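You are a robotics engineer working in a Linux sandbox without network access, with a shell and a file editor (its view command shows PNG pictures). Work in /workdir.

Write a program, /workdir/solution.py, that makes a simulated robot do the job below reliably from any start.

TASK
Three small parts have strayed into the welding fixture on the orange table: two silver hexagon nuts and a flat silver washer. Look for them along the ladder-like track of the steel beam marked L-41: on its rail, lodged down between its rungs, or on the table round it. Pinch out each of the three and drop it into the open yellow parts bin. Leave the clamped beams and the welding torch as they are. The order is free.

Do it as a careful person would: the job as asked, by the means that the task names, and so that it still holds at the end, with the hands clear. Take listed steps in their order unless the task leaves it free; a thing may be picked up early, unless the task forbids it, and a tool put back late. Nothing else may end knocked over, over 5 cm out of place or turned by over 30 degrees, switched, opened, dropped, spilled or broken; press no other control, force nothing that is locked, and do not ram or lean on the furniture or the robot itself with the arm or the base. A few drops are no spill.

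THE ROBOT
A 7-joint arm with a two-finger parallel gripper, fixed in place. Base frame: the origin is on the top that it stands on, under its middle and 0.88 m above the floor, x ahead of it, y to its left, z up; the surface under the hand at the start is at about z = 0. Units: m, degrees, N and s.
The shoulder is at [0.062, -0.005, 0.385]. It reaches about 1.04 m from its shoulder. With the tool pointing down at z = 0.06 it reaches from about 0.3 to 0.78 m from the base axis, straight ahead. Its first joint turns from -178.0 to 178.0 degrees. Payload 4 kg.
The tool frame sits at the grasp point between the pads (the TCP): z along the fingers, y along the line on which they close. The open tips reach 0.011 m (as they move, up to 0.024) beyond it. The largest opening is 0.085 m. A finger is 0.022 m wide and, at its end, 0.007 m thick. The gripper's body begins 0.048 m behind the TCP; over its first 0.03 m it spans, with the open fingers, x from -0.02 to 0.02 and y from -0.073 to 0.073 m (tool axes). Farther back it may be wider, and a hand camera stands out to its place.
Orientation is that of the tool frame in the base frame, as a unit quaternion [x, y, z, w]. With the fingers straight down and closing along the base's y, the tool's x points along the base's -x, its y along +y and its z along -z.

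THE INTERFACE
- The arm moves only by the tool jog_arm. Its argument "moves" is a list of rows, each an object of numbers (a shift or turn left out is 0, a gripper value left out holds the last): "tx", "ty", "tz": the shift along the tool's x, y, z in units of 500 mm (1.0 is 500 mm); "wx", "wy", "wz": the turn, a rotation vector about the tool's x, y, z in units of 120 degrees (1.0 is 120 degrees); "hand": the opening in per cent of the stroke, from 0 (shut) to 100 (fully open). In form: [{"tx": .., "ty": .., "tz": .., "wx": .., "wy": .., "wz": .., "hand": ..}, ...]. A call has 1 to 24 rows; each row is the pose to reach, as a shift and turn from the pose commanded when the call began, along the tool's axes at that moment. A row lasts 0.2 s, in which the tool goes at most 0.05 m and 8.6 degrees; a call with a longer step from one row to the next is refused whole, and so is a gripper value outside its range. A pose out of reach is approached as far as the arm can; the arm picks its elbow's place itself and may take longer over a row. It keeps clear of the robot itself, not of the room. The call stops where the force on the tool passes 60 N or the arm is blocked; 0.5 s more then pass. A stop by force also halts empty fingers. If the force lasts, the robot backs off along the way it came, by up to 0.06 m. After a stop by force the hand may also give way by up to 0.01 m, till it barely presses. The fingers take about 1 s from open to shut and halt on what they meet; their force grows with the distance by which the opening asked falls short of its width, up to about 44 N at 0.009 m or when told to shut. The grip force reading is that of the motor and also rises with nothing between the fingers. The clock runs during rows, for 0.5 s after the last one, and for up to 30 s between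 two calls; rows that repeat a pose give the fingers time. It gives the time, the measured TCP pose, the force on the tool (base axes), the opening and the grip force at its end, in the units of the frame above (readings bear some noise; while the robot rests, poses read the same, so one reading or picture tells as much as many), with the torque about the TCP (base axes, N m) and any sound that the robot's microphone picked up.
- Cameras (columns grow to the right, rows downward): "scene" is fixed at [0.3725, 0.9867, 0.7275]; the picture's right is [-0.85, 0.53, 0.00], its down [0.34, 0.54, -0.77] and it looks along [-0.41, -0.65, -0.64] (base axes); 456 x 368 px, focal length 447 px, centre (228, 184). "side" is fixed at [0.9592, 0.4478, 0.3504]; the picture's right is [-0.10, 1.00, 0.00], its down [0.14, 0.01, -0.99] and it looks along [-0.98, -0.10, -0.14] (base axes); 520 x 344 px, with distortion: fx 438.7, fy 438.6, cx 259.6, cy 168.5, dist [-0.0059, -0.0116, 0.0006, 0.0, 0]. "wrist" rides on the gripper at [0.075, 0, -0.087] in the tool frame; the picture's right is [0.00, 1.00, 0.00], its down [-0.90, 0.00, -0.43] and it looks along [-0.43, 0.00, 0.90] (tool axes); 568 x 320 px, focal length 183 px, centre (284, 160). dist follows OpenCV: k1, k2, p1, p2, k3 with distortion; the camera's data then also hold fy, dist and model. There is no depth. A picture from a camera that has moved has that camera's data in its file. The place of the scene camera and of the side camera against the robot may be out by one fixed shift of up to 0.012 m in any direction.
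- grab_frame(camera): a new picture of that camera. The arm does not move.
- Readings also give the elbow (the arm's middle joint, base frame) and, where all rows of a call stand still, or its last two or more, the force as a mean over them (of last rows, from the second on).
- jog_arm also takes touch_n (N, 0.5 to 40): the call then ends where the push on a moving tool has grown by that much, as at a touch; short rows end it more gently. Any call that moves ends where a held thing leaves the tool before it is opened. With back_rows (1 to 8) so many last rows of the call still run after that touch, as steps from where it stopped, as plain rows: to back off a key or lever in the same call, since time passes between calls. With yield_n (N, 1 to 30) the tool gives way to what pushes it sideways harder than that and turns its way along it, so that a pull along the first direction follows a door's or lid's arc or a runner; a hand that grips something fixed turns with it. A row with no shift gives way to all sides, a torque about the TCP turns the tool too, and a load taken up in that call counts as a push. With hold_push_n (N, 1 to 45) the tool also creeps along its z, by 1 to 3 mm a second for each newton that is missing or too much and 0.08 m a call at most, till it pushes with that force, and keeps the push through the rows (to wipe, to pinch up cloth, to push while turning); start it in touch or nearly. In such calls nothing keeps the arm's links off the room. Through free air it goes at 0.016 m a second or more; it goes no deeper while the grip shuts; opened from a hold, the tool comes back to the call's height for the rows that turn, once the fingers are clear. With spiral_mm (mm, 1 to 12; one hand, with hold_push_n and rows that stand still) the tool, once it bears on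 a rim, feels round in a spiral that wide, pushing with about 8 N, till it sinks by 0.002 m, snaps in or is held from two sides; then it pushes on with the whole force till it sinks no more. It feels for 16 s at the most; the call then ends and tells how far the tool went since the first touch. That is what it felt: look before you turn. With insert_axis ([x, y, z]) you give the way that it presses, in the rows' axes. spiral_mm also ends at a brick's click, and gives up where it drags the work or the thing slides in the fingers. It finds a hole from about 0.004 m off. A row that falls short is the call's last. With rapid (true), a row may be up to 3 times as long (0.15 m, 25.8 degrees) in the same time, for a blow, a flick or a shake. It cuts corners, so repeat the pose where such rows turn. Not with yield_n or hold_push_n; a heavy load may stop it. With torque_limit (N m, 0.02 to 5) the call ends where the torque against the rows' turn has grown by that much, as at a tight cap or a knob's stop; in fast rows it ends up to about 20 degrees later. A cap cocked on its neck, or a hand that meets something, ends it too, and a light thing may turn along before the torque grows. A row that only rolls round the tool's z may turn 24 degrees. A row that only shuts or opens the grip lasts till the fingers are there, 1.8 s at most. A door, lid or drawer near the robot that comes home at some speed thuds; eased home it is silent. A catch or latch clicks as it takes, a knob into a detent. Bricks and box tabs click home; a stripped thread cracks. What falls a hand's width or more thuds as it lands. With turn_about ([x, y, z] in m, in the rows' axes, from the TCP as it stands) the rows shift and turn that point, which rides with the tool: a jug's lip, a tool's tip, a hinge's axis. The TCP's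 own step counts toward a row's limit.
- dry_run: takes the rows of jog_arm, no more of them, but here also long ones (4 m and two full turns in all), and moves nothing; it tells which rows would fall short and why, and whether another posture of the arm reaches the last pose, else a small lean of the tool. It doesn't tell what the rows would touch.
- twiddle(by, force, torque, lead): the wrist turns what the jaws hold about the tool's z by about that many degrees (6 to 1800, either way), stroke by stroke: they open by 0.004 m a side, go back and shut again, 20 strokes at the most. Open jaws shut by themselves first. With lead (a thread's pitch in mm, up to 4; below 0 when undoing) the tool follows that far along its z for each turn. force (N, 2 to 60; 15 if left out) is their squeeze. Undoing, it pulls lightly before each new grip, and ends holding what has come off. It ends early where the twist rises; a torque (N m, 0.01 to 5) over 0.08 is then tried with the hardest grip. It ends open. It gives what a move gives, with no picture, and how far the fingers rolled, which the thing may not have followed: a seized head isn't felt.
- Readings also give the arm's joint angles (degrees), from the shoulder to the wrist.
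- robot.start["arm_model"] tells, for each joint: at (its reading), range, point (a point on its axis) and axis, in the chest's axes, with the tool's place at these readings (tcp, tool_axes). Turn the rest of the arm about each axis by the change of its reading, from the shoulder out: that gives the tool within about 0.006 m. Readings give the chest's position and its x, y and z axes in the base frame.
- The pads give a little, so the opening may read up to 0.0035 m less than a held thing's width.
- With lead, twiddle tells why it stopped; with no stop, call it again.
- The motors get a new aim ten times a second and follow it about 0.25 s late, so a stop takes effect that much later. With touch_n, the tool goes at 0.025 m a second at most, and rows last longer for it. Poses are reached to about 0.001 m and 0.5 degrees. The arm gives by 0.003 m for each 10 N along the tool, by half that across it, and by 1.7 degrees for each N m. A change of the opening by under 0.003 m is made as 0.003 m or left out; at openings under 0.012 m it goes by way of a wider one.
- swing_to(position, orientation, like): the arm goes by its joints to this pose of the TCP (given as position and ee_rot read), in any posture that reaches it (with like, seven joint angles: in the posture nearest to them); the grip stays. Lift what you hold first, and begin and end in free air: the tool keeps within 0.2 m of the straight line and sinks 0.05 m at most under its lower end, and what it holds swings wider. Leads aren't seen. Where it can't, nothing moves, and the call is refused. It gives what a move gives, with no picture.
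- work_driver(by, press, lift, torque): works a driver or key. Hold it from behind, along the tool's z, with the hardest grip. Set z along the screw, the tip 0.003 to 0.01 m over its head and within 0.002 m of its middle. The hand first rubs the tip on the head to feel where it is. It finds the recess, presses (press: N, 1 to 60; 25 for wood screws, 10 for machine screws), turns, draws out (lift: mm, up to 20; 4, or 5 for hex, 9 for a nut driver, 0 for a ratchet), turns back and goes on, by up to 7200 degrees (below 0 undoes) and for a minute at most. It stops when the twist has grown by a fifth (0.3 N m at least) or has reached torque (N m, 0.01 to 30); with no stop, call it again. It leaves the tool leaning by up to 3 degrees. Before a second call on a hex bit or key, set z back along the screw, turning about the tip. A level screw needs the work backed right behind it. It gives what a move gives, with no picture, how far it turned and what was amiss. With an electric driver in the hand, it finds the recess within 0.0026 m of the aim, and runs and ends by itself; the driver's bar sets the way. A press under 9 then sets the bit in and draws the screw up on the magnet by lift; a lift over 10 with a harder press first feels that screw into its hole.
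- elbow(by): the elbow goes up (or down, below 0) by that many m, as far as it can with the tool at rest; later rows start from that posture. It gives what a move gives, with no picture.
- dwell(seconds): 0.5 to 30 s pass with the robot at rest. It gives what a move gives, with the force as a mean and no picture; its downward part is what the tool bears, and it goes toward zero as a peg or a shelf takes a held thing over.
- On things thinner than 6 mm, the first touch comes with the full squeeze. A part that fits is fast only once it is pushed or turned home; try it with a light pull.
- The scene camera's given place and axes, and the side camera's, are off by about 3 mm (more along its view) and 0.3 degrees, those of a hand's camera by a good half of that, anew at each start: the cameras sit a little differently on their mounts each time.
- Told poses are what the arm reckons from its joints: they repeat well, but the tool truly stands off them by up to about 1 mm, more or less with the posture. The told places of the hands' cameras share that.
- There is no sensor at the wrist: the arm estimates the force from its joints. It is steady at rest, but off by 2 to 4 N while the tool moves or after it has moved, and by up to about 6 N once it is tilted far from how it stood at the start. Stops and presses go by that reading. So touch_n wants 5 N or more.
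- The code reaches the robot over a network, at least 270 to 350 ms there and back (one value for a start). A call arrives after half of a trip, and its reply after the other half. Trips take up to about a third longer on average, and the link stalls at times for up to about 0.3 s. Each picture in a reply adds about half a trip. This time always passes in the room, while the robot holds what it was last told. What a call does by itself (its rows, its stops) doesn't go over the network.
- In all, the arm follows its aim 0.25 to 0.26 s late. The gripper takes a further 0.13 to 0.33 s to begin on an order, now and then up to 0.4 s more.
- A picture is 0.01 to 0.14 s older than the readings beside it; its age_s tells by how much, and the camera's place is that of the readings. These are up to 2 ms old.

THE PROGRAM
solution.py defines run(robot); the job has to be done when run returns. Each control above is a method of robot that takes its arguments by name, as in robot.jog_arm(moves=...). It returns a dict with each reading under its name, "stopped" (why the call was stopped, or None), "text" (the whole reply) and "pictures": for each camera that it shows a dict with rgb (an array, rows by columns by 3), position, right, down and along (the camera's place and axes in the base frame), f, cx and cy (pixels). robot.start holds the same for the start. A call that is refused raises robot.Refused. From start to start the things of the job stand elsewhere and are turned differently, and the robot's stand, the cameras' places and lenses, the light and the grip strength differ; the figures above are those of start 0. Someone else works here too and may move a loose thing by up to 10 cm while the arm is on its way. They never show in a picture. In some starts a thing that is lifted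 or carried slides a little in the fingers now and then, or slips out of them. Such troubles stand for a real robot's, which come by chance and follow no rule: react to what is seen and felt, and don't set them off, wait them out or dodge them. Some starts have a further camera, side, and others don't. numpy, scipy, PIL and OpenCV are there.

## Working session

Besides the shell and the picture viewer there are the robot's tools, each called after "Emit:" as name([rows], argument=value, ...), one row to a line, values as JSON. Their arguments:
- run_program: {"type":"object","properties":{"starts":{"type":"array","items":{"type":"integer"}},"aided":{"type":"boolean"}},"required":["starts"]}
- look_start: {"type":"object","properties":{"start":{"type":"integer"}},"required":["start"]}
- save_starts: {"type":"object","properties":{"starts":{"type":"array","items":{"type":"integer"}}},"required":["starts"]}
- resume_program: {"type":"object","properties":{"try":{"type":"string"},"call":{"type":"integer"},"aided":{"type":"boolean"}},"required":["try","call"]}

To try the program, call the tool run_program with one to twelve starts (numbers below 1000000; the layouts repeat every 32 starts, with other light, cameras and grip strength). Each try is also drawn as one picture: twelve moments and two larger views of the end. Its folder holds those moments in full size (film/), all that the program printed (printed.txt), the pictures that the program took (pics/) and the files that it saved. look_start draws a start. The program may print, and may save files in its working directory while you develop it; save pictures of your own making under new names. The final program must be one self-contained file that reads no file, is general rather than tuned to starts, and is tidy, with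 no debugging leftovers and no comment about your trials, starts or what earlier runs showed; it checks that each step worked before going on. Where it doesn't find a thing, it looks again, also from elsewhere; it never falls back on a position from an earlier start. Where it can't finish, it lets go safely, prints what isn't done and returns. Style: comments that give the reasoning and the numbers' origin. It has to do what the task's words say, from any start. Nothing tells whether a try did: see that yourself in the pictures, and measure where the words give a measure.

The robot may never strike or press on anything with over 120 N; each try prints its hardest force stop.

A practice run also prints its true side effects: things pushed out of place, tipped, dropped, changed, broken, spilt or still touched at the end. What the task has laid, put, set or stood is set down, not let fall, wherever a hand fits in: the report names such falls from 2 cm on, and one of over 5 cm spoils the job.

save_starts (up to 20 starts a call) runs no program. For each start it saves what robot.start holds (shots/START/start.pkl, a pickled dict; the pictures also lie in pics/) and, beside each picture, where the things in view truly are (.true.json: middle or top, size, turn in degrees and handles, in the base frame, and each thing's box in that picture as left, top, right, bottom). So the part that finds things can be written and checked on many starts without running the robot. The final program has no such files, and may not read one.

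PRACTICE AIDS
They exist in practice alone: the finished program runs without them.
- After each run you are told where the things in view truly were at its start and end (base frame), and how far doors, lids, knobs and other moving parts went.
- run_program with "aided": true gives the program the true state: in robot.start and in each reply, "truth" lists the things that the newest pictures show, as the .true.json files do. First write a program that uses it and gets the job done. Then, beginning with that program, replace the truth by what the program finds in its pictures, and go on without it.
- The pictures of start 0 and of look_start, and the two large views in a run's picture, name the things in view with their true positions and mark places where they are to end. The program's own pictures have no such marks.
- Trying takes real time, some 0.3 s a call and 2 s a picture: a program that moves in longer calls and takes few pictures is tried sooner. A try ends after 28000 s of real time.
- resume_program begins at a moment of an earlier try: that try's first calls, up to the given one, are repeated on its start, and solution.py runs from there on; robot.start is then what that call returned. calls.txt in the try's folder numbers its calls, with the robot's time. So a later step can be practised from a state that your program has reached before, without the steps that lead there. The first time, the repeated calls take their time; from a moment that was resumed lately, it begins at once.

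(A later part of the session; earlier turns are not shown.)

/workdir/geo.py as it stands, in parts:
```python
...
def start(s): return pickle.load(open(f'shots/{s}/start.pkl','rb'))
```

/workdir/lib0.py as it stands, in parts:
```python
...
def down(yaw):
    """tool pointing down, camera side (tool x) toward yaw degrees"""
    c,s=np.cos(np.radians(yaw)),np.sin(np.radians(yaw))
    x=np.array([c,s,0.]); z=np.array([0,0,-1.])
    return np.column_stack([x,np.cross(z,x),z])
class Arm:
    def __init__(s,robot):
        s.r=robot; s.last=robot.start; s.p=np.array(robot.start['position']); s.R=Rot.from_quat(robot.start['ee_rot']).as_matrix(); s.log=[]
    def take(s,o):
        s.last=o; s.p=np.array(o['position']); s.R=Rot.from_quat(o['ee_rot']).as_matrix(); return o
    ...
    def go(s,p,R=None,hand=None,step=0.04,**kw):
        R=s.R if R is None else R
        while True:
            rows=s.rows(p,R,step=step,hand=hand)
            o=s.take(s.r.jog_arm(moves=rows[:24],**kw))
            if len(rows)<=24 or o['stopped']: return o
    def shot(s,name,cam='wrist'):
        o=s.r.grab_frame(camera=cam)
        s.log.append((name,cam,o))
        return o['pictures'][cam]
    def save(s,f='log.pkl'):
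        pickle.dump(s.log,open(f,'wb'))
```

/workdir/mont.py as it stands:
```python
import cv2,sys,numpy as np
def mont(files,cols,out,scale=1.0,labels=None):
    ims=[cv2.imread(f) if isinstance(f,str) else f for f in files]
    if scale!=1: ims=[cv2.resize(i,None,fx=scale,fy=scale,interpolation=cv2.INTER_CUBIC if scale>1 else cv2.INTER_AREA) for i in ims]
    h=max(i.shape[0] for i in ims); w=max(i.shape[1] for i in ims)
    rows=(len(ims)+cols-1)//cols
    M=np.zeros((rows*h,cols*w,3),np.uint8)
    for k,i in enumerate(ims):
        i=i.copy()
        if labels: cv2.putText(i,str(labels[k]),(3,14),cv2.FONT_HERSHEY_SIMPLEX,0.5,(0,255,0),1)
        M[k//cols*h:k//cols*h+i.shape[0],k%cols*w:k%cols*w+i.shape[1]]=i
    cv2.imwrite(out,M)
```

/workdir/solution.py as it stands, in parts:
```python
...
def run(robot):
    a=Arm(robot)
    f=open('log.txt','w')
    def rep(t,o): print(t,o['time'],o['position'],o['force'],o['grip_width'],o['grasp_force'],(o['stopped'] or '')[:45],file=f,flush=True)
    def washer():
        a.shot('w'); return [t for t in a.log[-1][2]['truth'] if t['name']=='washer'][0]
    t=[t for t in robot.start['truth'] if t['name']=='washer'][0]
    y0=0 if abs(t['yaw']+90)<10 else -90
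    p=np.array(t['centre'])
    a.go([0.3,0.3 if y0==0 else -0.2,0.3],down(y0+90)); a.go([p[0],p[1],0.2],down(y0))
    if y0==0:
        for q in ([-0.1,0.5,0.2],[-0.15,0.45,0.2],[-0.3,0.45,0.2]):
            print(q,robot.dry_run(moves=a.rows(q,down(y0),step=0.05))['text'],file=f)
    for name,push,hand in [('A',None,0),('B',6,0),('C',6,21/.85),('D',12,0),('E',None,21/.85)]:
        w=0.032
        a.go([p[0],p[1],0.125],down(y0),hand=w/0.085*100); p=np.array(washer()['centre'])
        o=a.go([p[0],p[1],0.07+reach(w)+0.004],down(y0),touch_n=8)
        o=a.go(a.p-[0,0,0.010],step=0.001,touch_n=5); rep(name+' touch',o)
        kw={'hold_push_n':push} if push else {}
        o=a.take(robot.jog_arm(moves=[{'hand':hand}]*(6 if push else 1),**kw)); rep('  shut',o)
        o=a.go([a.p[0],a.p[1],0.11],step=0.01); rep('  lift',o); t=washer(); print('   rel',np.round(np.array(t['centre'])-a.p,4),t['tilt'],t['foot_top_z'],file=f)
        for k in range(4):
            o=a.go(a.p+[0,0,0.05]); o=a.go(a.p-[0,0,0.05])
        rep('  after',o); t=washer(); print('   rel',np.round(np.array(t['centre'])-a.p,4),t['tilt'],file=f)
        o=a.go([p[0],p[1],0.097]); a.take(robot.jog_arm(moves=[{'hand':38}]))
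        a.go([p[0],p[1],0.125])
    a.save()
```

```bash
cd /workdir; for s in 0 1 10; do cut -c1-230 runs/005_start$s/log.txt; done
```

```text
[-0.1, 0.5, 0.2] every row is in reach
[-0.15, 0.45, 0.2] every row is in reach
[-0.3, 0.45, 0.2] every row is in reach
A touch 14.3 [0.1916, 0.3153, 0.0934] [-0.4, 0.3, 1.0] 0.0318 0.0 stopped in row 7: the force on the tool chang
  shut 15.9 [0.1922, 0.3155, 0.0941] [0.7, -0.1, 2.0] 0.0241 43.5 
  lift 17.2 [0.1924, 0.3146, 0.1093] [0.3, 1.9, 1.2] 0.0241 43.8 
   rel [-0.0004  0.0004 -0.0233] 0 [0.085, 0.088]
  after 27.8 [0.192, 0.3144, 0.1092] [0.2, 0.5, 1.0] 0.0241 44.1 
   rel [ 0.      0.0006 -0.0232] 0
B touch 37.9 [0.192, 0.3154, 0.0932] [0.3, 0.4, 1.6] 0.0325 0.1 stopped in row 8: the force on the tool chang
  shut 40.7 [0.1921, 0.3153, 0.0943] [-0.6, -0.4, 6.3] 0.0241 43.5 
  lift 42.0 [0.1919, 0.3156, 0.1083] [-0.2, -0.1, -0.1] 0.0241 44.2 
   rel [ 0.0001  0.0004 -0.0233] 0 [0.084, 0.087]
  after 52.5 [0.1917, 0.3152, 0.1077] [0.6, 1.3, 1.5] 0.0241 43.9 
   rel [ 0.0003 -0.0002 -0.0227] 0
C touch 62.1 [0.1919, 0.3166, 0.0931] [0.2, -0.1, 2.1] 0.0325 0.1 stopped in row 7: the force on the tool chang
  shut 64.8 [0.1918, 0.3165, 0.094] [-0.5, -0.9, 6.3] 0.0241 20.2 
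  lift 66.0 [0.1917, 0.3167, 0.1082] [-0.7, -0.5, 1.0] 0.0241 20.9 
   rel [ 0.0003  0.0003 -0.0222] 0 [0.085, 0.087]
  after 77.1 [0.1912, 0.3158, 0.1077] [-0.8, -0.3, 1.3] 0.0217 0.1 
   rel [ 0.0008 -0.0008 -0.0367] 0
D touch 86.8 [0.1915, 0.315, 0.0931] [0.0, -0.5, 1.8] 0.0325 0.3 stopped in row 7: the force on the tool chang
  shut 89.8 [0.1917, 0.315, 0.0944] [0.0, -0.7, 11.0] 0.0231 43.7 
  lift 91.0 [0.1913, 0.3142, 0.1059] [-0.4, -0.5, 0.4] 0.0231 44.2 
   rel [ 0.0007  0.0008 -0.0229] 0 [0.081, 0.084]
  after 102.0 [0.1911, 0.3139, 0.1056] [-1.0, 0.5, 1.1] 0.0 35.4 
   rel [ 0.0019 -0.0499 -0.0346] 180
E touch 113.4 [0.1929, 0.2647, 0.0936] [-0.5, -0.6, 1.2] 0.0318 0.1 stopped in row 7: the force on the tool chang
  shut 115.0 [0.193, 0.2646, 0.0941] [-0.1, -1.0, 4.3] 0.0231 16.5 
  lift 116.6 [0.1931, 0.2645, 0.1094] [1.2, -0.1, 0.5] 0.0206 0.0 stopped in row 2: the held thing left the too
   rel [-0.0001  0.0005 -0.0384] 180 [0.07, 0.073]
  after 127.4 [0.1931, 0.2642, 0.1092] [1.4, 0.2, 1.7] 0.0206 0.2 
   rel [-0.0001  0.0008 -0.0382] 180
[-0.1, 0.5, 0.2] every row is in reach
[-0.15, 0.45, 0.2] every row is in reach
[-0.3, 0.45, 0.2] every row is in reach
A touch 13.6 [0.1922, 0.2664, 0.0938] [1.4, 0.7, 0.7] 0.032 0.0 stopped in row 7: the force on the tool chang
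  shut 15.1 [0.1923, 0.2668, 0.0943] [0.3, 1.3, 1.8] 0.0239 22.6 
  lift 16.3 [0.192, 0.2653, 0.1091] [0.5, 0.6, -1.8] 0.0239 22.7 
   rel [-0.001  -0.0003 -0.0231] 0 [0.085, 0.087]
  after 26.8 [0.1915, 0.265, 0.1094] [1.2, -0.1, -0.4] 0.0 18.6 
   rel [ 0.0005  0.007  -0.0384] 0
B touch 36.5 [0.1926, 0.2721, 0.0938] [-0.5, -0.5, 0.8] 0.032 0.1 stopped in row 6: the force on the tool chang
  shut 39.3 [0.1922, 0.2726, 0.0942] [0.7, -0.7, 5.1] 0.0239 22.7 
  lift 40.4 [0.1924, 0.272, 0.1077] [1.4, -0.3, -0.5] 0.0 18.8 stopped in row 2: the held thing left the too
   rel [-0.0014 -0.006  -0.0367] 0 [0.07, 0.073]
  after 50.7 [0.1917, 0.2716, 0.1077] [1.2, -0.7, -0.4] 0.0 18.7 
   rel [-0.0007 -0.0056 -0.0367] 0
C touch 60.7 [0.1909, 0.2668, 0.0935] [0.9, 0.3, 0.0] 0.032 0.1 stopped in row 7: the force on the tool chang
  shut 63.5 [0.1909, 0.2672, 0.094] [1.9, 0.7, 6.9] 0.0239 17.3 
  lift 64.7 [0.1906, 0.2666, 0.1077] [0.7, 0.0, -2.3] 0.0239 17.6 
   rel [ 0.0004 -0.0006 -0.0227] 0 [0.084, 0.086]
  after 74.9 [0.19, 0.2669, 0.1071] [-0.1, -0.5, -0.2] 0.0237 17.1 
   rel [ 0.     -0.0009 -0.0221] 0
D touch 84.3 [0.191, 0.2664, 0.0934] [0.7, 0.1, 0.2] 0.0329 0.0 stopped in row 6: the force on the tool chang
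  shut 87.2 [0.1911, 0.2667, 0.0941] [1.0, -1.3, 13.2] 0.0232 23.0 
  lift 88.4 [0.1909, 0.2663, 0.1058] [-0.1, 0.7, -1.6] 0.0232 22.8 
   rel [ 0.0011 -0.0013 -0.0228] 0 [0.082, 0.084]
  after 98.6 [0.1904, 0.2662, 0.1052] [1.3, -0.1, -0.5] 0.0232 22.3 
   rel [ 0.0006 -0.0012 -0.0232] 0
E touch 108.3 [0.192, 0.2648, 0.0936] [-0.3, 0.2, -0.5] 0.0324 0.0 stopped in row 8: the force on the tool chang
  shut 109.9 [0.1921, 0.2653, 0.0943] [0.0, 0.5, 1.7] 0.0232 17.6 
  lift 111.1 [0.1919, 0.2648, 0.1095] [0.2, 0.4, -0.8] 0.0232 17.5 
   rel [-0.0009 -0.0008 -0.0235] 0 [0.085, 0.088]
  after 121.3 [0.1919, 0.2642, 0.1082] [0.5, 1.1, 0.4] 0.0207 0.2 
   rel [ 0.0021  0.0038 -0.0372] 0
A touch 15.0 [0.2156, -0.1923, 0.0935] [-0.1, -1.7, -0.4] 0.0324 0.1 stopped in row 7: the force on the tool chang
  shut 16.6 [0.2157, -0.1921, 0.0943] [-0.3, -2.0, 1.8] 0.024 42.1 
  lift 17.8 [0.2156, -0.1918, 0.1091] [-1.1, -1.1, -1.9] 0.024 42.6 
   rel [ 0.0004  0.0008 -0.0231] 0 [0.085, 0.088]
  after 27.8 [0.2153, -0.1915, 0.1089] [-1.6, -1.7, -1.0] 0.0 30.8 
   rel [-0.0353  0.0135 -0.0379] 0
B touch 39.2 [0.2061, -0.1894, 0.1084] [-1.3, -0.7, -1.5] 0.032 0.1 
  shut 41.8 [0.2068, -0.1891, 0.095] [-0.4, -0.7, -1.2] 0.0 33.6 
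  lift 43.2 [0.2076, -0.1905, 0.111] [-2.0, -1.4, -0.7] 0.0 34.0 
   rel [-0.0276  0.0125 -0.04  ] 0 [0.07, 0.073]
  after 53.1 [0.2072, -0.1907, 0.1097] [-1.9, -0.4, -0.8] 0.0 33.6 
   rel [-0.0272  0.0127 -0.0387] 0
C touch 62.6 [0.2041, -0.1897, 0.1009] [-2.0, -0.6, -0.1] 0.032 0.1 
  shut 64.9 [0.2049, -0.1895, 0.096] [-0.1, 1.0, 7.3] 0.0212 0.1 
  lift 66.1 [0.2038, -0.1902, 0.1075] [-0.5, -0.8, -0.8] 0.0208 0.1 
   rel [-0.0218  0.0122 -0.0365] 0 [0.07, 0.073]
  after 76.2 [0.2039, -0.1896, 0.1075] [-0.6, -1.4, -2.7] 0.0208 0.0 
   rel [-0.0219  0.0116 -0.0365] 0
D touch 85.9 [0.2021, -0.19, 0.0989] [-0.1, -1.8, -1.3] 0.032 0.1 
  shut 87.9 [0.203, -0.1899, 0.0939] [0.1, -1.6, 2.3] 0.0 31.9 
  lift 89.1 [0.2019, -0.1895, 0.1086] [-0.9, -1.0, -1.3] 0.0 33.7 
   rel [-0.0199  0.0115 -0.0376] 0 [0.07, 0.073]
  after 99.1 [0.2015, -0.1884, 0.1088] [-1.1, -1.4, -2.3] 0.0 33.9 
   rel [-0.0195  0.0104 -0.0378] 0
E touch 109.1 [0.2, -0.1893, 0.0997] [-0.1, -1.5, -0.8] 0.032 0.2 
  shut 110.5 [0.2, -0.1893, 0.0997] [-0.3, -1.6, -0.8] 0.0208 0.0 
  lift 111.7 [0.1998, -0.1889, 0.1104] [-0.2, -0.9, -1.8] 0.0208 0.1 
   rel [-0.0178  0.0109 -0.0394] 0 [0.07, 0.073]
  after 122.5 [0.1989, -0.1884, 0.1098] [-2.3, -1.9, -1.6] 0.0208 0.1 
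   rel [-0.0169  0.0104 -0.0388] 0
```

```bash
cd /workdir; cat lib0.py > solution.py; cat >> solution.py <<'E'
def reach(w): return 0.011+np.sqrt(0.0575**2-(0.037-(0.085-w)/2)**2)-0.044
def run(robot):
    a=Arm(robot)
    f=open('log.txt','w')
    def rep(t,o): print(t,o['time'],o['position'],o['force'],o['grip_width'],o['grasp_force'],(o['stopped'] or '')[:45],file=f,flush=True)
    def washer(n='w'):
        a.shot(n); return [t for t in a.log[-1][2]['truth'] if t['name']=='washer'][0]
    t=[t for t in robot.start['truth'] if t['name']=='washer'][0]
    y0=0 if abs(t['yaw']+90)<10 else -90
    p=np.array(t['centre'])
    a.go([0.3,0.3 if y0==0 else -0.2,0.3],down(y0+90)); a.go([p[0],p[1],0.2],down(y0))
    for name,push,hand in [('A',None,0),('B',None,21/.85),('C',None,0)]:
        w=0.032
        a.go([p[0],p[1],0.125],down(y0),hand=w/0.085*100); p=np.array(washer()['centre'])
        a.go([p[0],p[1],0.125],down(y0))
        o=a.go([p[0],p[1],0.07+reach(w)+0.004],down(y0),touch_n=8)
        o=a.go(a.p-[0,0,0.010],step=0.001,touch_n=5); rep(name+' touch',o)
        o=a.take(robot.jog_arm(moves=[{'hand':hand}])); rep('  shut',o); washer(name+'s')
        o=a.go([a.p[0],a.p[1],0.102],step=0.004); rep('  lift',o)
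        for k in range(9):
            t=washer(name+str(k)); o=a.take(robot.dwell(seconds=2)); print('   ',o['time'],t['centre'],t['yaw'],t['tilt'],t['foot_top_z'],o['grip_width'],o['grasp_force'],o['position'],file=f)
        o=a.go([p[0],p[1],0.097]); a.take(robot.jog_arm(moves=[{'hand':38}]))
        a.go([p[0],p[1],0.125])
    a.save()
E
```

```text
(no output)
```

Emit:
run_program(starts=[0,1], aided=true)

```text
start 0: the program ran to its end; ended at 140 s after 89 calls; force stops 0; side effects: none; picture: runs/006_start0/film.png
truly, at the start (base frame, m): nut middle [0.235, 0.45, 0.004], turned -90.0 degrees; parts bin middle [-0.009, 0.538, 0.063], turned -178.0 degrees; nut middle [0.202, 0.615, 0.074], turned -90.0 degrees; washer middle [0.192, 0.315, 0.071], turned -90.0 degrees; side pusher pad middle [0.307, 0.215, 0.05], slid to 0.001 (shut -0.022, open 0.003)
truly, at the end (base frame, m): nut middle [0.235, 0.45, 0.004], turned -90.0 degrees; parts bin middle [-0.009, 0.538, 0.063], turned -178.0 degrees; nut middle [0.202, 0.615, 0.074], turned -90.0 degrees; washer middle [0.195, 0.335, 0.071], turned -102.0 degrees; steel beam workpiece middle [0.222, 0.465, 0.045], turned -90.0 degrees; side pusher pad middle [0.307, 0.215, 0.05], slid to 0.001 (shut -0.022, open 0.003); welding torch trigger middle [0.38, 0.075, 0.017], slid to -0.0 (shut 0.0, open 0.004); welding torch middle [0.369, 0.037, 0.016], turned -50.0 degrees
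truly, parts that move: side pusher pad slides from -22 (shut) to 3 (open) mm: 1 at the start, 1 to 1 on the way, 1 at the end; welding torch trigger slides from 0 (shut) to 4 (open) mm: -0 at the start, -0 to -0 on the way, -0 at the end

start 1: the program ran to its end; ended at 138 s after 89 calls; force stops 0; side effects: none; picture: runs/006_start1/film.png
truly, at the start (base frame, m): nut middle [0.235, 0.4, 0.004], turned -90.0 degrees; parts bin middle [0.001, 0.617, 0.063], turned -85.0 degrees; nut middle [0.202, 0.565, 0.074], turned -90.0 degrees; washer middle [0.192, 0.265, 0.071], turned -90.0 degrees
truly, at the end (base frame, m): nut middle [0.235, 0.4, 0.004], turned -90.0 degrees; parts bin middle [0.001, 0.617, 0.063], turned -85.0 degrees; nut middle [0.202, 0.565, 0.074], turned -90.0 degrees; washer middle [0.192, 0.253, 0.071], turned -93.0 degrees; side pusher pad middle [0.307, 0.165, 0.05], slid to 0.001 (shut -0.022, open 0.003); steel beam workpiece middle [0.222, 0.415, 0.045], turned -90.0 degrees; welding torch middle [0.369, -0.013, 0.016], turned -50.0 degrees; steel beam workpiece middle [0.572, 0.415, 0.045], turned -90.0 degrees; welding torch nozzle middle [0.334, -0.153, 0.016], turned -50.0 degrees
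truly, parts that move: side pusher pad slides from -22 (shut) to 3 (open) mm: 1 at the start, 1 to 1 on the way, 1 at the end
```

```bash
cd /workdir; for s in 0 1; do cut -c1-110 runs/006_start$s/log.txt | grep -v touch; done; python3 -c "
from mont import *
import pickle
ims=[];lab=[]
for s in (0,1):
  L=pickle.load(open(f'runs/006_start{s}/log.pkl','rb'))
  for n,c,o in L:
    if n!='w':
      ims.append(o['pictures'][c]['rgb'][160:215,258:316,::-1].copy()); lab.append(f'{s} {n}')
mont(ims,10,'my/a.png',3,lab)
"
```

```text
  shut 15.7 [0.1923, 0.315, 0.0943] [-0.1, -1.1, 3.4] 0.0241 43.6 
  lift 17.4 [0.1922, 0.3155, 0.1008] [-0.5, 1.4, 0.7] 0.0241 43.4 
    20.8 [0.192, 0.316, 0.078] -90.0 0 [0.077, 0.079] 0.0241 44.1 [0.1922, 0.3155, 0.1007]
    24.2 [0.192, 0.316, 0.078] -90.0 0 [0.077, 0.079] 0.0241 44.1 [0.1922, 0.3155, 0.1007]
    27.6 [0.192, 0.316, 0.078] -90.0 0 [0.077, 0.079] 0.0241 44.0 [0.1922, 0.3155, 0.1007]
    30.9 [0.192, 0.316, 0.078] -90.0 0 [0.077, 0.079] 0.0241 44.1 [0.1922, 0.3155, 0.1007]
    34.3 [0.192, 0.316, 0.078] -90.0 0 [0.077, 0.079] 0.0241 43.8 [0.1922, 0.3155, 0.1007]
    37.6 [0.192, 0.316, 0.078] -90.0 0 [0.077, 0.079] 0.0241 44.1 [0.1922, 0.3155, 0.1007]
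    40.9 [0.192, 0.316, 0.078] -90.0 0 [0.077, 0.079] 0.0241 44.0 [0.1922, 0.3155, 0.1007]
    44.2 [0.192, 0.316, 0.078] -90.0 0 [0.077, 0.079] 0.0241 44.1 [0.1922, 0.3155, 0.1007]
    47.6 [0.192, 0.316, 0.078] -90.0 0 [0.077, 0.079] 0.0 34.8 [0.1922, 0.3155, 0.1007]
  shut 59.4 [0.1918, 0.3242, 0.094] [0.0, -0.4, 3.2] 0.0241 17.3 
  lift 61.2 [0.1918, 0.3241, 0.1012] [0.2, -0.2, 1.4] 0.0241 16.6 
    64.6 [0.192, 0.324, 0.078] -91.0 0 [0.077, 0.08] 0.0241 16.7 [0.1918, 0.324, 0.101]
    68.1 [0.192, 0.324, 0.078] -91.0 0 [0.077, 0.08] 0.0241 16.9 [0.1918, 0.324, 0.101]
    71.5 [0.192, 0.324, 0.078] -91.0 0 [0.077, 0.08] 0.0241 16.8 [0.1918, 0.324, 0.101]
    74.8 [0.192, 0.324, 0.078] -91.0 0 [0.077, 0.08] 0.0241 16.8 [0.1918, 0.324, 0.101]
    78.1 [0.192, 0.324, 0.078] -91.0 0 [0.077, 0.08] 0.0241 16.5 [0.1918, 0.324, 0.101]
    81.5 [0.192, 0.324, 0.078] -91.0 0 [0.077, 0.08] 0.0241 16.6 [0.1918, 0.324, 0.101]
    84.9 [0.192, 0.324, 0.078] -91.0 0 [0.077, 0.08] 0.0241 16.9 [0.1918, 0.324, 0.101]
    88.3 [0.192, 0.324, 0.078] -91.0 0 [0.077, 0.08] 0.0241 16.8 [0.1918, 0.324, 0.101]
    91.7 [0.192, 0.324, 0.078] -91.0 0 [0.077, 0.08] 0.0241 16.6 [0.1918, 0.324, 0.101]
  shut 103.8 [0.1917, 0.3251, 0.094] [-1.4, 0.4, 2.5] 0.0241 43.5 
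  lift 105.6 [0.1915, 0.3251, 0.1017] [0.3, 0.8, -0.1] 0.0241 44.1 
    109.1 [0.192, 0.325, 0.079] -91.0 0 [0.077, 0.08] 0.0241 44.1 [0.1916, 0.3249, 0.1014]
    112.4 [0.192, 0.325, 0.079] -91.0 0 [0.077, 0.08] 0.0241 43.5 [0.1916, 0.3249, 0.1014]
    115.9 [0.192, 0.325, 0.078] -91.0 0 [0.077, 0.08] 0.0241 44.1 [0.1916, 0.3249, 0.1014]
    119.2 [0.192, 0.325, 0.078] -91.0 0 [0.077, 0.08] 0.0241 43.9 [0.1916, 0.3249, 0.1014]
    122.6 [0.192, 0.325, 0.078] -91.0 0 [0.077, 0.08] 0.0241 43.3 [0.1916, 0.3249, 0.1014]
    125.9 [0.192, 0.325, 0.078] -91.0 0 [0.077, 0.08] 0.0241 43.8 [0.1916, 0.3249, 0.1014]
    129.2 [0.192, 0.325, 0.078] -91.0 0 [0.077, 0.08] 0.0241 43.8 [0.1916, 0.3249, 0.1014]
    132.6 [0.192, 0.325, 0.078] -91.0 0 [0.077, 0.08] 0.0241 43.8 [0.1916, 0.3249, 0.1014]
    135.9 [0.192, 0.325, 0.078] -91.0 0 [0.077, 0.08] 0.0241 43.7 [0.1916, 0.3249, 0.1014]
  shut 16.9 [0.1919, 0.2656, 0.0942] [0.5, 1.2, 1.2] 0.0239 22.4 
  lift 18.4 [0.1919, 0.2646, 0.1014] [0.9, 0.4, -0.6] 0.0 18.8 stopped in row 2: the held thing left the too
    21.7 [0.192, 0.256, 0.071] -92.0 0 [0.07, 0.073] 0.0 18.2 [0.1919, 0.2644, 0.1012]
    24.9 [0.192, 0.256, 0.071] -92.0 0 [0.07, 0.073] 0.0 18.5 [0.1919, 0.2644, 0.1012]
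    28.2 [0.192, 0.256, 0.071] -92.0 0 [0.07, 0.073] 0.0 18.3 [0.1919, 0.2644, 0.1012]
    31.5 [0.192, 0.256, 0.071] -92.0 0 [0.07, 0.073] 0.0 18.6 [0.1919, 0.2644, 0.1012]
    34.8 [0.192, 0.256, 0.071] -92.0 0 [0.07, 0.073] 0.0 18.4 [0.1919, 0.2644, 0.1012]
    38.0 [0.192, 0.256, 0.071] -92.0 0 [0.07, 0.073] 0.0 17.9 [0.1919, 0.2644, 0.1012]
    41.3 [0.192, 0.256, 0.071] -92.0 0 [0.07, 0.073] 0.0 18.4 [0.1919, 0.2644, 0.1012]
    44.6 [0.192, 0.256, 0.071] -92.0 0 [0.07, 0.073] 0.0 17.9 [0.1919, 0.2644, 0.1012]
    47.9 [0.192, 0.256, 0.071] -92.0 0 [0.07, 0.073] 0.0 18.1 [0.1919, 0.2644, 0.1012]
  shut 60.0 [0.192, 0.2561, 0.0942] [0.4, 0.6, 2.4] 0.0239 17.2 
  lift 61.7 [0.1919, 0.2559, 0.1014] [0.7, 0.3, -1.9] 0.0239 17.5 
    65.0 [0.192, 0.255, 0.078] -92.0 0 [0.077, 0.08] 0.0239 17.5 [0.1919, 0.2559, 0.1012]
    68.2 [0.192, 0.255, 0.078] -92.0 0 [0.077, 0.08] 0.0239 17.6 [0.1919, 0.2559, 0.1012]
    71.5 [0.192, 0.255, 0.078] -92.0 0 [0.077, 0.08] 0.0239 17.4 [0.1919, 0.2559, 0.1012]
    74.8 [0.192, 0.255, 0.078] -92.0 0 [0.077, 0.08] 0.0239 17.1 [0.1919, 0.2558, 0.1012]
    78.0 [0.192, 0.255, 0.078] -92.0 0 [0.077, 0.08] 0.0239 17.6 [0.1919, 0.2559, 0.1012]
    81.3 [0.192, 0.255, 0.078] -92.0 0 [0.077, 0.08] 0.0239 17.4 [0.1919, 0.2559, 0.1012]
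    84.6 [0.192, 0.255, 0.078] -92.0 0 [0.077, 0.08] 0.0239 17.0 [0.1919, 0.2559, 0.1012]
    87.9 [0.192, 0.255, 0.078] -92.0 0 [0.077, 0.08] 0.0239 17.2 [0.1919, 0.2559, 0.1012]
    91.1 [0.192, 0.255, 0.078] -92.0 0 [0.077, 0.08] 0.0239 17.1 [0.1919, 0.2559, 0.1012]
  shut 102.6 [0.1927, 0.2561, 0.0981] [1.4, 1.2, 2.1] 0.0076 2.4 
  lift 104.4 [0.1924, 0.2545, 0.0974] [0.0, 0.4, 0.6] 0.0 18.4 stopped in row 1: the held thing left the too
    107.7 [0.192, 0.253, 0.071] -93.0 0 [0.07, 0.073] 0.0 18.8 [0.1924, 0.2543, 0.0974]
    111.0 [0.192, 0.253, 0.071] -93.0 0 [0.07, 0.073] 0.0 17.7 [0.1924, 0.2543, 0.0974]
    114.3 [0.192, 0.253, 0.071] -93.0 0 [0.07, 0.073] 0.0 18.7 [0.1924, 0.2543, 0.0974]
    117.5 [0.192, 0.253, 0.071] -93.0 0 [0.07, 0.073] 0.0 18.0 [0.1924, 0.2543, 0.0974]
    120.8 [0.192, 0.253, 0.071] -93.0 0 [0.07, 0.073] 0.0 18.1 [0.1924, 0.2543, 0.0974]
    124.1 [0.192, 0.253, 0.071] -93.0 0 [0.07, 0.073] 0.0 18.3 [0.1924, 0.2543, 0.0974]
    127.4 [0.192, 0.253, 0.071] -93.0 0 [0.07, 0.073] 0.0 18.8 [0.1924, 0.2543, 0.0974]
    130.7 [0.192, 0.253, 0.071] -93.0 0 [0.07, 0.073] 0.0 19.0 [0.1924, 0.2543, 0.0974]
    133.9 [0.192, 0.253, 0.071] -93.0 0 [0.07, 0.073] 0.0 18.6 [0.1924, 0.2543, 0.0974]
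```

View /workdir/my/a.png

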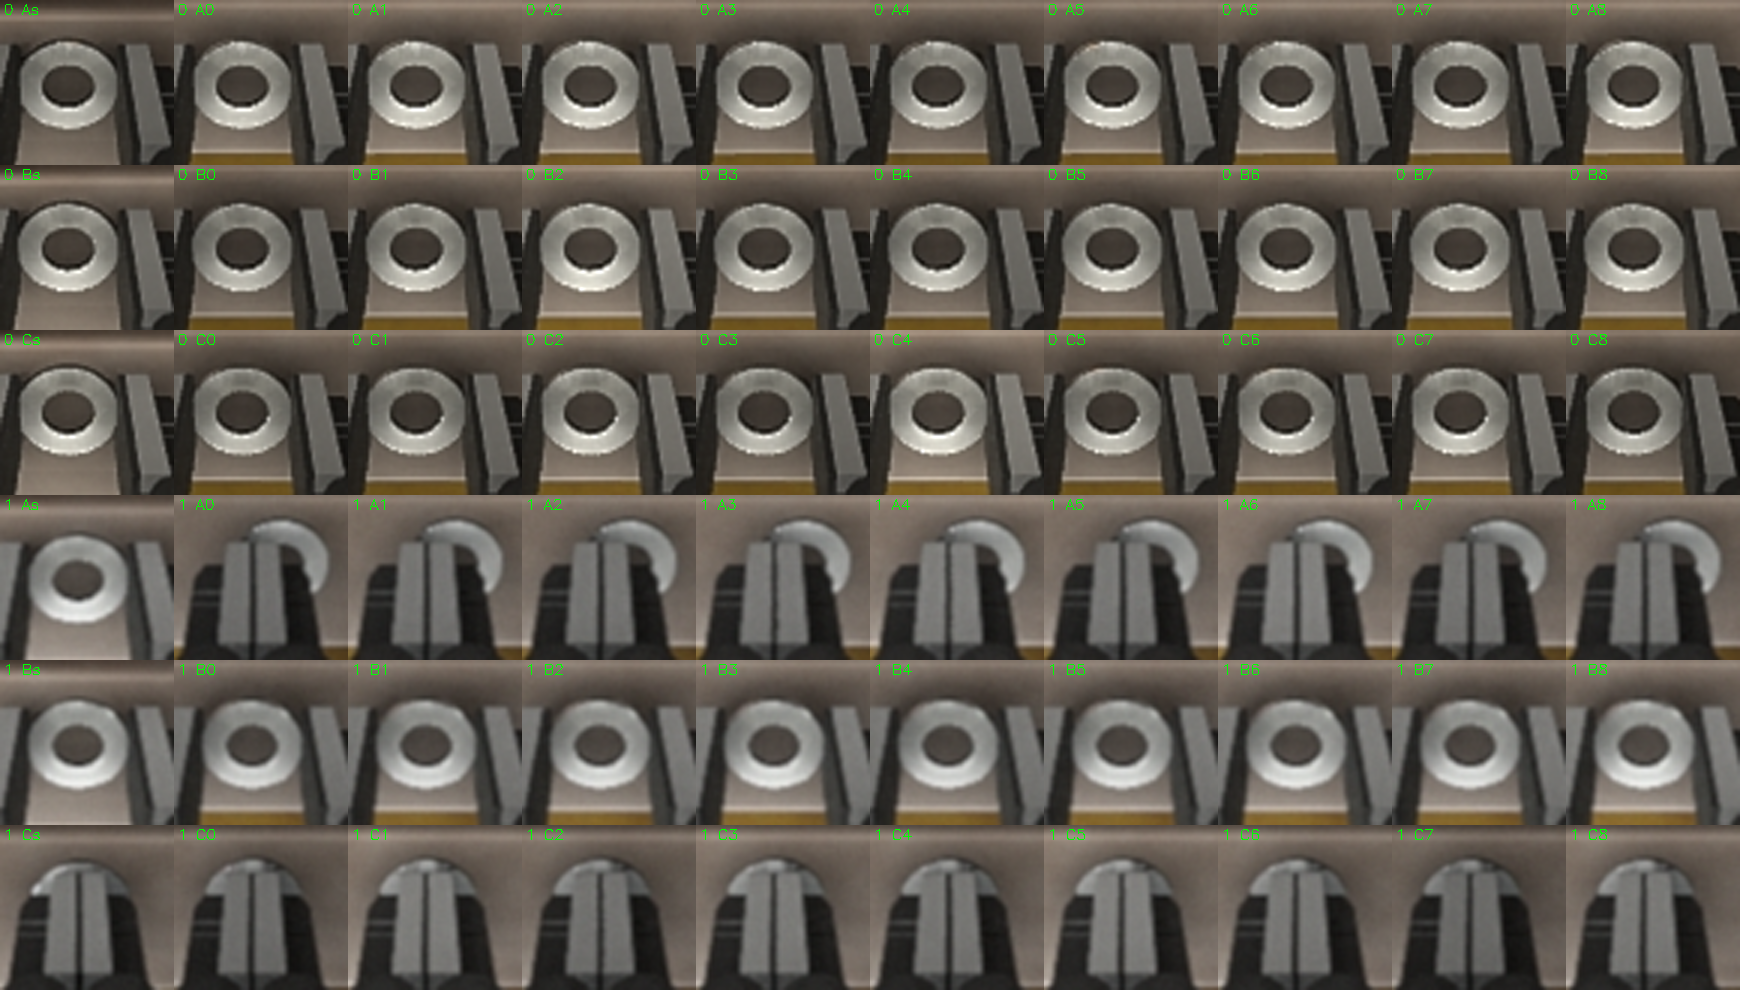

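```bash
cd /workdir; python3 -c "
import pickle,cv2,numpy as np
for s in (0,1):
  L={n:o['pictures'][c]['rgb'] for n,c,o in pickle.load(open(f'runs/006_start{s}/log.pkl','rb'))}
  for v in 'ABC':
    g=lambda n: cv2.cvtColor(L[n],cv2.COLOR_RGB2GRAY).astype(np.float32)
    ref=g(v+'0'); out=[]
    for k in range(1,9):
      r=[]
      for sl in (np.s_[172:204,268:294],np.s_[170:215,298:320]):
        W=np.eye(2,3,dtype=np.float32)
        try: cv2.findTransformECC(ref[sl].copy(),g(v+str(k))[sl].copy(),W,cv2.MOTION_TRANSLATION)
        except: pass
        r.append(W[:,2])
      out.append(tuple(np.round(r[0],2).tolist()))
    print(s,v,[(round(a,2),round(b,2)) for a,b in out])
"
cat lib0.py > solution.py; cat >> solution.py <<'E'
def reach(w): return 0.011+np.sqrt(0.0575**2-(0.037-(0.085-w)/2)**2)-0.044
def run(robot):
    a=Arm(robot)
    f=open('log.txt','w')
    def washer(o): return [t for t in o['truth'] if t['name']=='washer'][0]
    t=washer(robot.start)
    y0=0
    p=np.array(t['centre']); home=np.array([0.187,0.44,0.071])
    a.go([0.3,0.3,0.3],down(y0+90)); a.go([p[0],p[1],0.2],down(y0)); a.go([p[0],p[1],0.125]); a.shot('w')
    V={'full':(0,0,0,0),'21':(21,0,0,0),'22.6':(22.6,0,0,0),'ty4':(0,4,0,0.007),'ty15':(0,15,0,0.009),'tx2':(0,0,2,0),'off6':(0,0,0,0.006),'ty4_21':(21,4,0,0.007)}
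    for rep in range(4):
      for name,(hand,ty,tx,off) in V.items():
        w=0.032
        R=down(y0)@Rot.from_rotvec([tx,-ty,0],degrees=True).as_matrix()
        t=washer(a.last); p=np.array(t['centre'])
        if p[2]<0.06 or abs(p[0]-0.187)>0.022: print('gone',p,file=f); return
        # point of the pads' lower edge that meets the washer
        k=np.array([off,0,reach(w)]); q=np.array([p[0],p[1],0.07])-R@k
        a.go(q+[0,0,0.012],R,hand=w/0.085*100); a.go(q+[0,0,0.004],R)
        o=a.go(a.p-[0,0,0.010],R,step=0.001,touch_n=5); zt=a.p[2]
        o=a.take(robot.jog_arm(moves=[{'hand':hand/.85}])); t0=o['time']; w0=o['grip_width']; f0=o['grasp_force']; zs=a.p[2]
        held=lambda o: o['grip_width']>0.0225 and not o['stopped'] and washer(o)['centre'][2]>0.0725
        life=0
        if w0>0.0225:
            q=a.p+[0,0,0.008]; o=a.go(q,R,step=0.004); n=0
            while held(o) and o['time']-t0<25:
                n+=1; o=a.go(q+[0.187-p[0],0.44-p[1]+(0.04 if n%2 else -0.04),0],R,step=0.02)
            life=o['time']-t0
            if held(o): life=99; a.go(a.p-[0,0,0.007],R)
        print(name,'life %.1f w %.4f F %.0f rise %.4f'%(life,w0,f0,zs-zt),t['yaw'],t['tilt'],file=f,flush=True)
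        a.take(robot.jog_arm(moves=[{'hand':38}])); a.go(a.p+[0,0,0.012],R)
E
```

```text
0 A [(-0.02, -0.01), (0.01, -0.03), (0.01, -0.05), (0.01, -0.05), (0.03, -0.05), (0.09, -0.06), (0.08, -0.07), (-0.18, -0.08)]
0 B [(-0.02, -0.0), (-0.01, -0.01), (-0.01, -0.02), (0.02, -0.03), (-0.01, -0.0), (-0.01, -0.0), (-0.0, -0.02), (-0.02, -0.01)]
0 C [(0.0, 0.02), (0.02, -0.01), (0.02, -0.03), (0.08, 0.0), (0.01, -0.04), (-0.02, -0.06), (0.02, -0.08), (-0.15, -0.06)]
1 A [(0.01, -0.01), (0.01, -0.03), (-0.1, -0.07), (-0.1, -0.08), (0.03, -0.02), (0.01, -0.09), (0.02, -0.04), (0.03, -0.04)]
1 B [(0.01, -0.0), (0.04, -0.01), (0.02, 0.0), (0.02, -0.01), (0.05, -0.0), (0.02, -0.01), (0.01, -0.01), (0.01, -0.03)]
1 C [(0.01, 0.0), (0.16, 0.01), (-0.01, -0.01), (0.23, -0.03), (-0.01, -0.05), (-0.02, -0.03), (-0.01, -0.01), (-0.01, -0.07)]
```

Emit:
run_program(starts=[0,1,2], aided=true)

```text
start 0: the program ran to its end; ended at 553 s after 347 calls; force stops 0; side effects: none; picture: runs/007_start0/film.png
truly, at the start (base frame, m): nut middle [0.235, 0.45, 0.004], turned -90.0 degrees; parts bin middle [-0.009, 0.538, 0.063], turned -178.0 degrees; nut middle [0.202, 0.615, 0.074], turned -90.0 degrees; washer middle [0.192, 0.315, 0.071], turned -90.0 degrees; side pusher pad middle [0.307, 0.215, 0.05], slid to 0.001 (shut -0.022, open 0.003)
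truly, at the end (base frame, m): nut middle [0.235, 0.45, 0.004], turned -90.0 degrees; parts bin middle [-0.009, 0.538, 0.063], turned -178.0 degrees; nut middle [0.202, 0.615, 0.074], turned -90.0 degrees; washer middle [0.186, 0.399, 0.071], turned 159.0 degrees; steel beam workpiece middle [0.222, 0.465, 0.045], turned -90.0 degrees; side pusher pad middle [0.307, 0.215, 0.05], slid to 0.001 (shut -0.022, open 0.003); welding torch trigger middle [0.38, 0.075, 0.017], slid to -0.0 (shut 0.0, open 0.004); welding torch middle [0.369, 0.037, 0.016], turned -50.0 degrees
truly, parts that move: side pusher pad slides from -22 (shut) to 3 (open) mm: 1 at the start, 1 to 1 on the way, 1 at the end; welding torch trigger slides from 0 (shut) to 4 (open) mm: -0 at the start, -0 to -0 on the way, -0 at the end

start 1: the program ran to its end; ended at 657 s after 415 calls; force stops 0; side effects: none; picture: runs/007_start1/film.png
truly, at the start (base frame, m): nut middle [0.235, 0.4, 0.004], turned -90.0 degrees; parts bin middle [0.001, 0.617, 0.063], turned -85.0 degrees; nut middle [0.202, 0.565, 0.074], turned -90.0 degrees; washer middle [0.192, 0.265, 0.071], turned -90.0 degrees
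truly, at the end (base frame, m): nut middle [0.235, 0.4, 0.004], turned -90.0 degrees; parts bin middle [0.001, 0.617, 0.063], turned -85.0 degrees; nut middle [0.202, 0.565, 0.074], turned -90.0 degrees; washer middle [0.187, 0.404, 0.071], turned -163.0 degrees; steel beam workpiece middle [0.222, 0.415, 0.045], turned -90.0 degrees; side pusher pad middle [0.307, 0.165, 0.05], slid to 0.001 (shut -0.022, open 0.003); steel beam workpiece middle [0.572, 0.415, 0.045], turned -90.0 degrees
truly, parts that move: side pusher pad slides from -22 (shut) to 3 (open) mm: 1 at the start, 1 to 1 on the way, 1 at the end

start 2: the program ran to its end; ended at 699 s after 440 calls; force stops 0; side effects: none; picture: runs/007_start2/film.png
truly, at the start (base frame, m): nut middle [0.235, 0.45, 0.004], turned -90.0 degrees; parts bin middle [-0.008, 0.767, 0.063], turned -144.0 degrees; nut middle [0.202, 0.615, 0.074], turned -90.0 degrees; washer middle [0.192, 0.315, 0.071], turned -90.0 degrees; steel beam workpiece middle [0.222, 0.465, 0.045], turned -90.0 degrees; side pusher pad middle [0.307, 0.215, 0.05], slid to 0.001 (shut -0.022, open 0.003); side pusher pad middle [0.307, 0.675, 0.05], slid to 0.001 (shut -0.022, open 0.003)
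truly, at the end (base frame, m): nut middle [0.235, 0.45, 0.004], turned -90.0 degrees; parts bin middle [-0.008, 0.767, 0.063], turned -144.0 degrees; nut middle [0.202, 0.615, 0.074], turned -90.0 degrees; washer middle [0.188, 0.434, 0.071], turned -102.0 degrees; steel beam workpiece middle [0.222, 0.465, 0.045], turned -90.0 degrees; side pusher pad middle [0.307, 0.675, 0.05], slid to 0.001 (shut -0.022, open 0.003); side pusher pad middle [0.307, 0.215, 0.05], slid to 0.001 (shut -0.022, open 0.003); steel beam workpiece middle [0.572, 0.465, 0.045], turned -90.0 degrees
truly, parts that move: side pusher pad slides from -22 (shut) to 3 (open) mm: 1 at the start, 1 to 1 on the way, 1 at the end; welding torch trigger slides from 0 (shut) to 4 (open) mm: -0 at the start, -0 to -0 on the way, -0 at the end
```

```bash
cd /workdir; cat > lives.py <<'E'
import sys,glob,collections
D=collections.defaultdict(list)
for f in sorted(glob.glob(f'runs/{sys.argv[1]}_*/log.txt')):
    for l in open(f):
        w=l.split()
        if w[1]=='life': D[w[0]].append('%s(%.1f,%s)'%(w[2].replace('99.0','ok'),float(w[4])*1000,w[6]))
        else: print(f,l.strip())
    for k in D: D[k].append('|')
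for k,v in D.items(): print(k.ljust(8),' '.join(v))
E
python3 lives.py 007
```

```text
full     12.7(24.1,44) 2.7(24.1,44) 1.4(23.1,44) 1.4(23.1,44) | ok(23.9,23) 19.0(23.2,22) 0.0(1.6,2) 11.2(23.2,23) | 0.0(0.0,21) 21.7(23.2,24) ok(23.2,25) 14.2(23.2,24) |
21       ok(24.1,17) 25.0(24.1,17) 18.4(23.1,16) 5.8(23.1,17) | 0.0(20.7,0) 26.1(23.9,17) ok(23.2,18) 8.0(23.7,18) | ok(23.6,19) ok(23.2,19) ok(23.2,19) 1.5(23.2,19) |
22.6     ok(23.1,3) ok(23.1,4) ok(23.4,2) ok(23.1,3) | 11.5(23.9,22) ok(23.2,1) ok(23.2,1) ok(23.7,2) | ok(23.2,2) ok(23.2,16) ok(23.2,1) ok(23.6,3) |
ty4      0.0(0.0,34) 0.0(0.0,33) 0.0(0.0,33) 0.0(0.0,34) | 0.0(0.0,18) 0.0(0.0,13) 0.0(0.0,13) 0.0(0.0,13) | 16.8(23.2,25) 1.1(23.2,25) 0.0(0.0,15) 0.0(0.0,15) |
ty15     0.0(0.0,34) 10.0(23.1,44) 8.2(23.1,44) 6.6(23.1,43) | 4.8(23.2,22) 13.9(23.2,23) 18.9(23.2,23) ok(23.2,23) | 14.4(23.2,25) ok(23.2,24) 24.1(23.2,25) 13.2(23.2,24) |
tx2      0.0(0.0,34) 0.0(0.0,34) 0.0(0.0,34) 0.0(0.0,34) | 0.0(0.0,13) 0.0(0.0,18) 0.0(0.0,13) 0.0(0.0,13) | 0.0(0.0,15) 0.0(0.0,19) 0.0(0.0,15) 0.0(0.0,20) |
off6     0.0(3.2,4) 5.5(23.1,44) 7.6(23.1,44) 11.8(24.1,44) | 21.9(23.7,22) 18.0(23.7,23) ok(23.2,23) 25.1(23.2,23) | 1.2(23.6,25) 15.4(23.6,25) 1.1(23.6,24) ok(23.2,25) |
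ty4_21   0.0(17.5,0) 0.0(19.6,5) 0.0(21.3,0) 0.0(19.6,5) | 0.0(21.2,0) 0.0(20.5,0) 0.0(20.7,0) 0.0(21.2,0) | 2.6(23.2,18) 0.0(21.1,0) 0.0(21.1,0) 10.4(23.2,19) |
```

```bash
cd /workdir; cat lib0.py > solution.py; cat >> solution.py <<'E'
def reach(w): return 0.011+np.sqrt(0.0575**2-(0.037-(0.085-w)/2)**2)-0.044
def run(robot):
    a=Arm(robot)
    f=open('log.txt','w'); g=open('dose.txt','w')
    def washer(o): return [t for t in o['truth'] if t['name']=='washer'][0]
    def hand(mm): return a.take(robot.jog_arm(moves=[{'hand':mm/.85}]))
    t=washer(robot.start); y0=0; R=down(0)
    p=np.array(t['centre'])
    a.go([0.3,0.3,0.3],down(y0+90)); a.go([p[0],p[1],0.2],down(y0)); a.go([p[0],p[1],0.125]); a.shot('w')
    for ask in (22.6,22.6,22.6,22.8,22.8,22.8,23,23,23,23.2,23.2,23.2):
        o1=hand(28); o=hand(ask); o2=a.take(robot.dwell(seconds=0.5)); print('free',ask,o1['grip_width'],o['grip_width'],o['grasp_force'],o2['grip_width'],o2['grasp_force'],file=g,flush=True)
    for rep in range(12):
        w=0.032
        t=washer(a.last); p=np.array(t['centre'])
        if p[2]<0.06 or abs(p[0]-0.187)>0.022: print('gone',p,file=f); break
        q=np.array([p[0],p[1],0.07+reach(w)]); R=down([0,7,15,-10][rep%4])
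        a.go(q+[0,0,0.012],R,hand=w/0.085*100); a.go(q+[0,0,0.004],R)
        o=a.go(a.p-[0,0,0.010],R,step=0.001,touch_n=5); zt=a.p[2]
        ask=23.3
        for k in range(8):
            o=hand(ask); o2=a.take(robot.dwell(seconds=0.5)); print('  ask %.2f'%ask,o['grip_width'],o['grasp_force'],o2['grip_width'],o2['grasp_force'],o['force'],washer(o)['yaw'],file=g,flush=True)
            F=o2['grasp_force']
            if 1.2<F<10: break
            ask=o2['grip_width']*1000-0.55
            hand(28)
        print(file=g)
        t0=o['time']; w0=o['grip_width']; f0=F; zs=a.p[2]
        held=lambda o: not o['stopped'] and washer(o)['centre'][2]>0.0725
        q=a.p+[0,0,0.008]; o=a.go(q,R,step=0.004); n=0
        while held(o) and o['time']-t0<25:
            n+=1; o=a.go(q+[0.187-p[0],0.40-p[1]+(0.09 if n%2 else -0.09),0],R,step=0.045)
        life=o['time']-t0
        if held(o): life=99; a.go(a.p-[0,0,0.007],R)
        print('light','life %.1f w %.4f F %.1f rise %.4f'%(life,w0,f0,zs-zt),t['yaw'],t['tilt'],file=f,flush=True)
        hand(32); a.go(a.p+[0,0,0.012],R)
    a.go(a.p+[0,0,0.03]); a.go([0.2,0.55,0.2]); a.shot('n')
    def nut(o): return [t for t in o['truth'] if t['name']=='nut' and t['centre'][2]>0.06][0]
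    for rep in range(4):
      for name,turn,ask in (('flat',30,0),('corner',0,0),('corner5',6,0)):
        try: t=nut(a.last)
        except IndexError: print('nut gone',file=f); return
        p=np.array(t['centre']); w=0.028
        R=down((t['yaw']+90+turn+30)%60-30)
        q=np.array([p[0],p[1],0.07+reach(w)])
        a.go([a.p[0],a.p[1],0.11]); a.go(q+[0,0,0.016],R,hand=w/0.085*100); a.go(q+[0,0,0.004],R)
        o=a.go(a.p-[0,0,0.010],R,step=0.001,touch_n=5); zt=a.p[2]
        o=hand(ask); t0=o['time']; w0=o['grip_width']; f0=o['grasp_force']
        held=lambda o: not o['stopped'] and o['grip_width']>0.012
        q=a.p+[0,0,0.008]; o=a.go(q,R,step=0.004); n=0
        while held(o) and o['time']-t0<25:
            n+=1; o=a.go(q+[0.187-p[0],0.64-p[1]+(0.05 if n%2 else -0.05),0],R,step=0.045)
        life=o['time']-t0
        if held(o): life=99; a.go(a.p-[0,0,0.007],R)
        print(name,'life %.1f w %.4f F %.1f'%(life,w0,o['grip_width']*1000),file=f,flush=True)
        hand(28)
E
```

```text
(no output)
```

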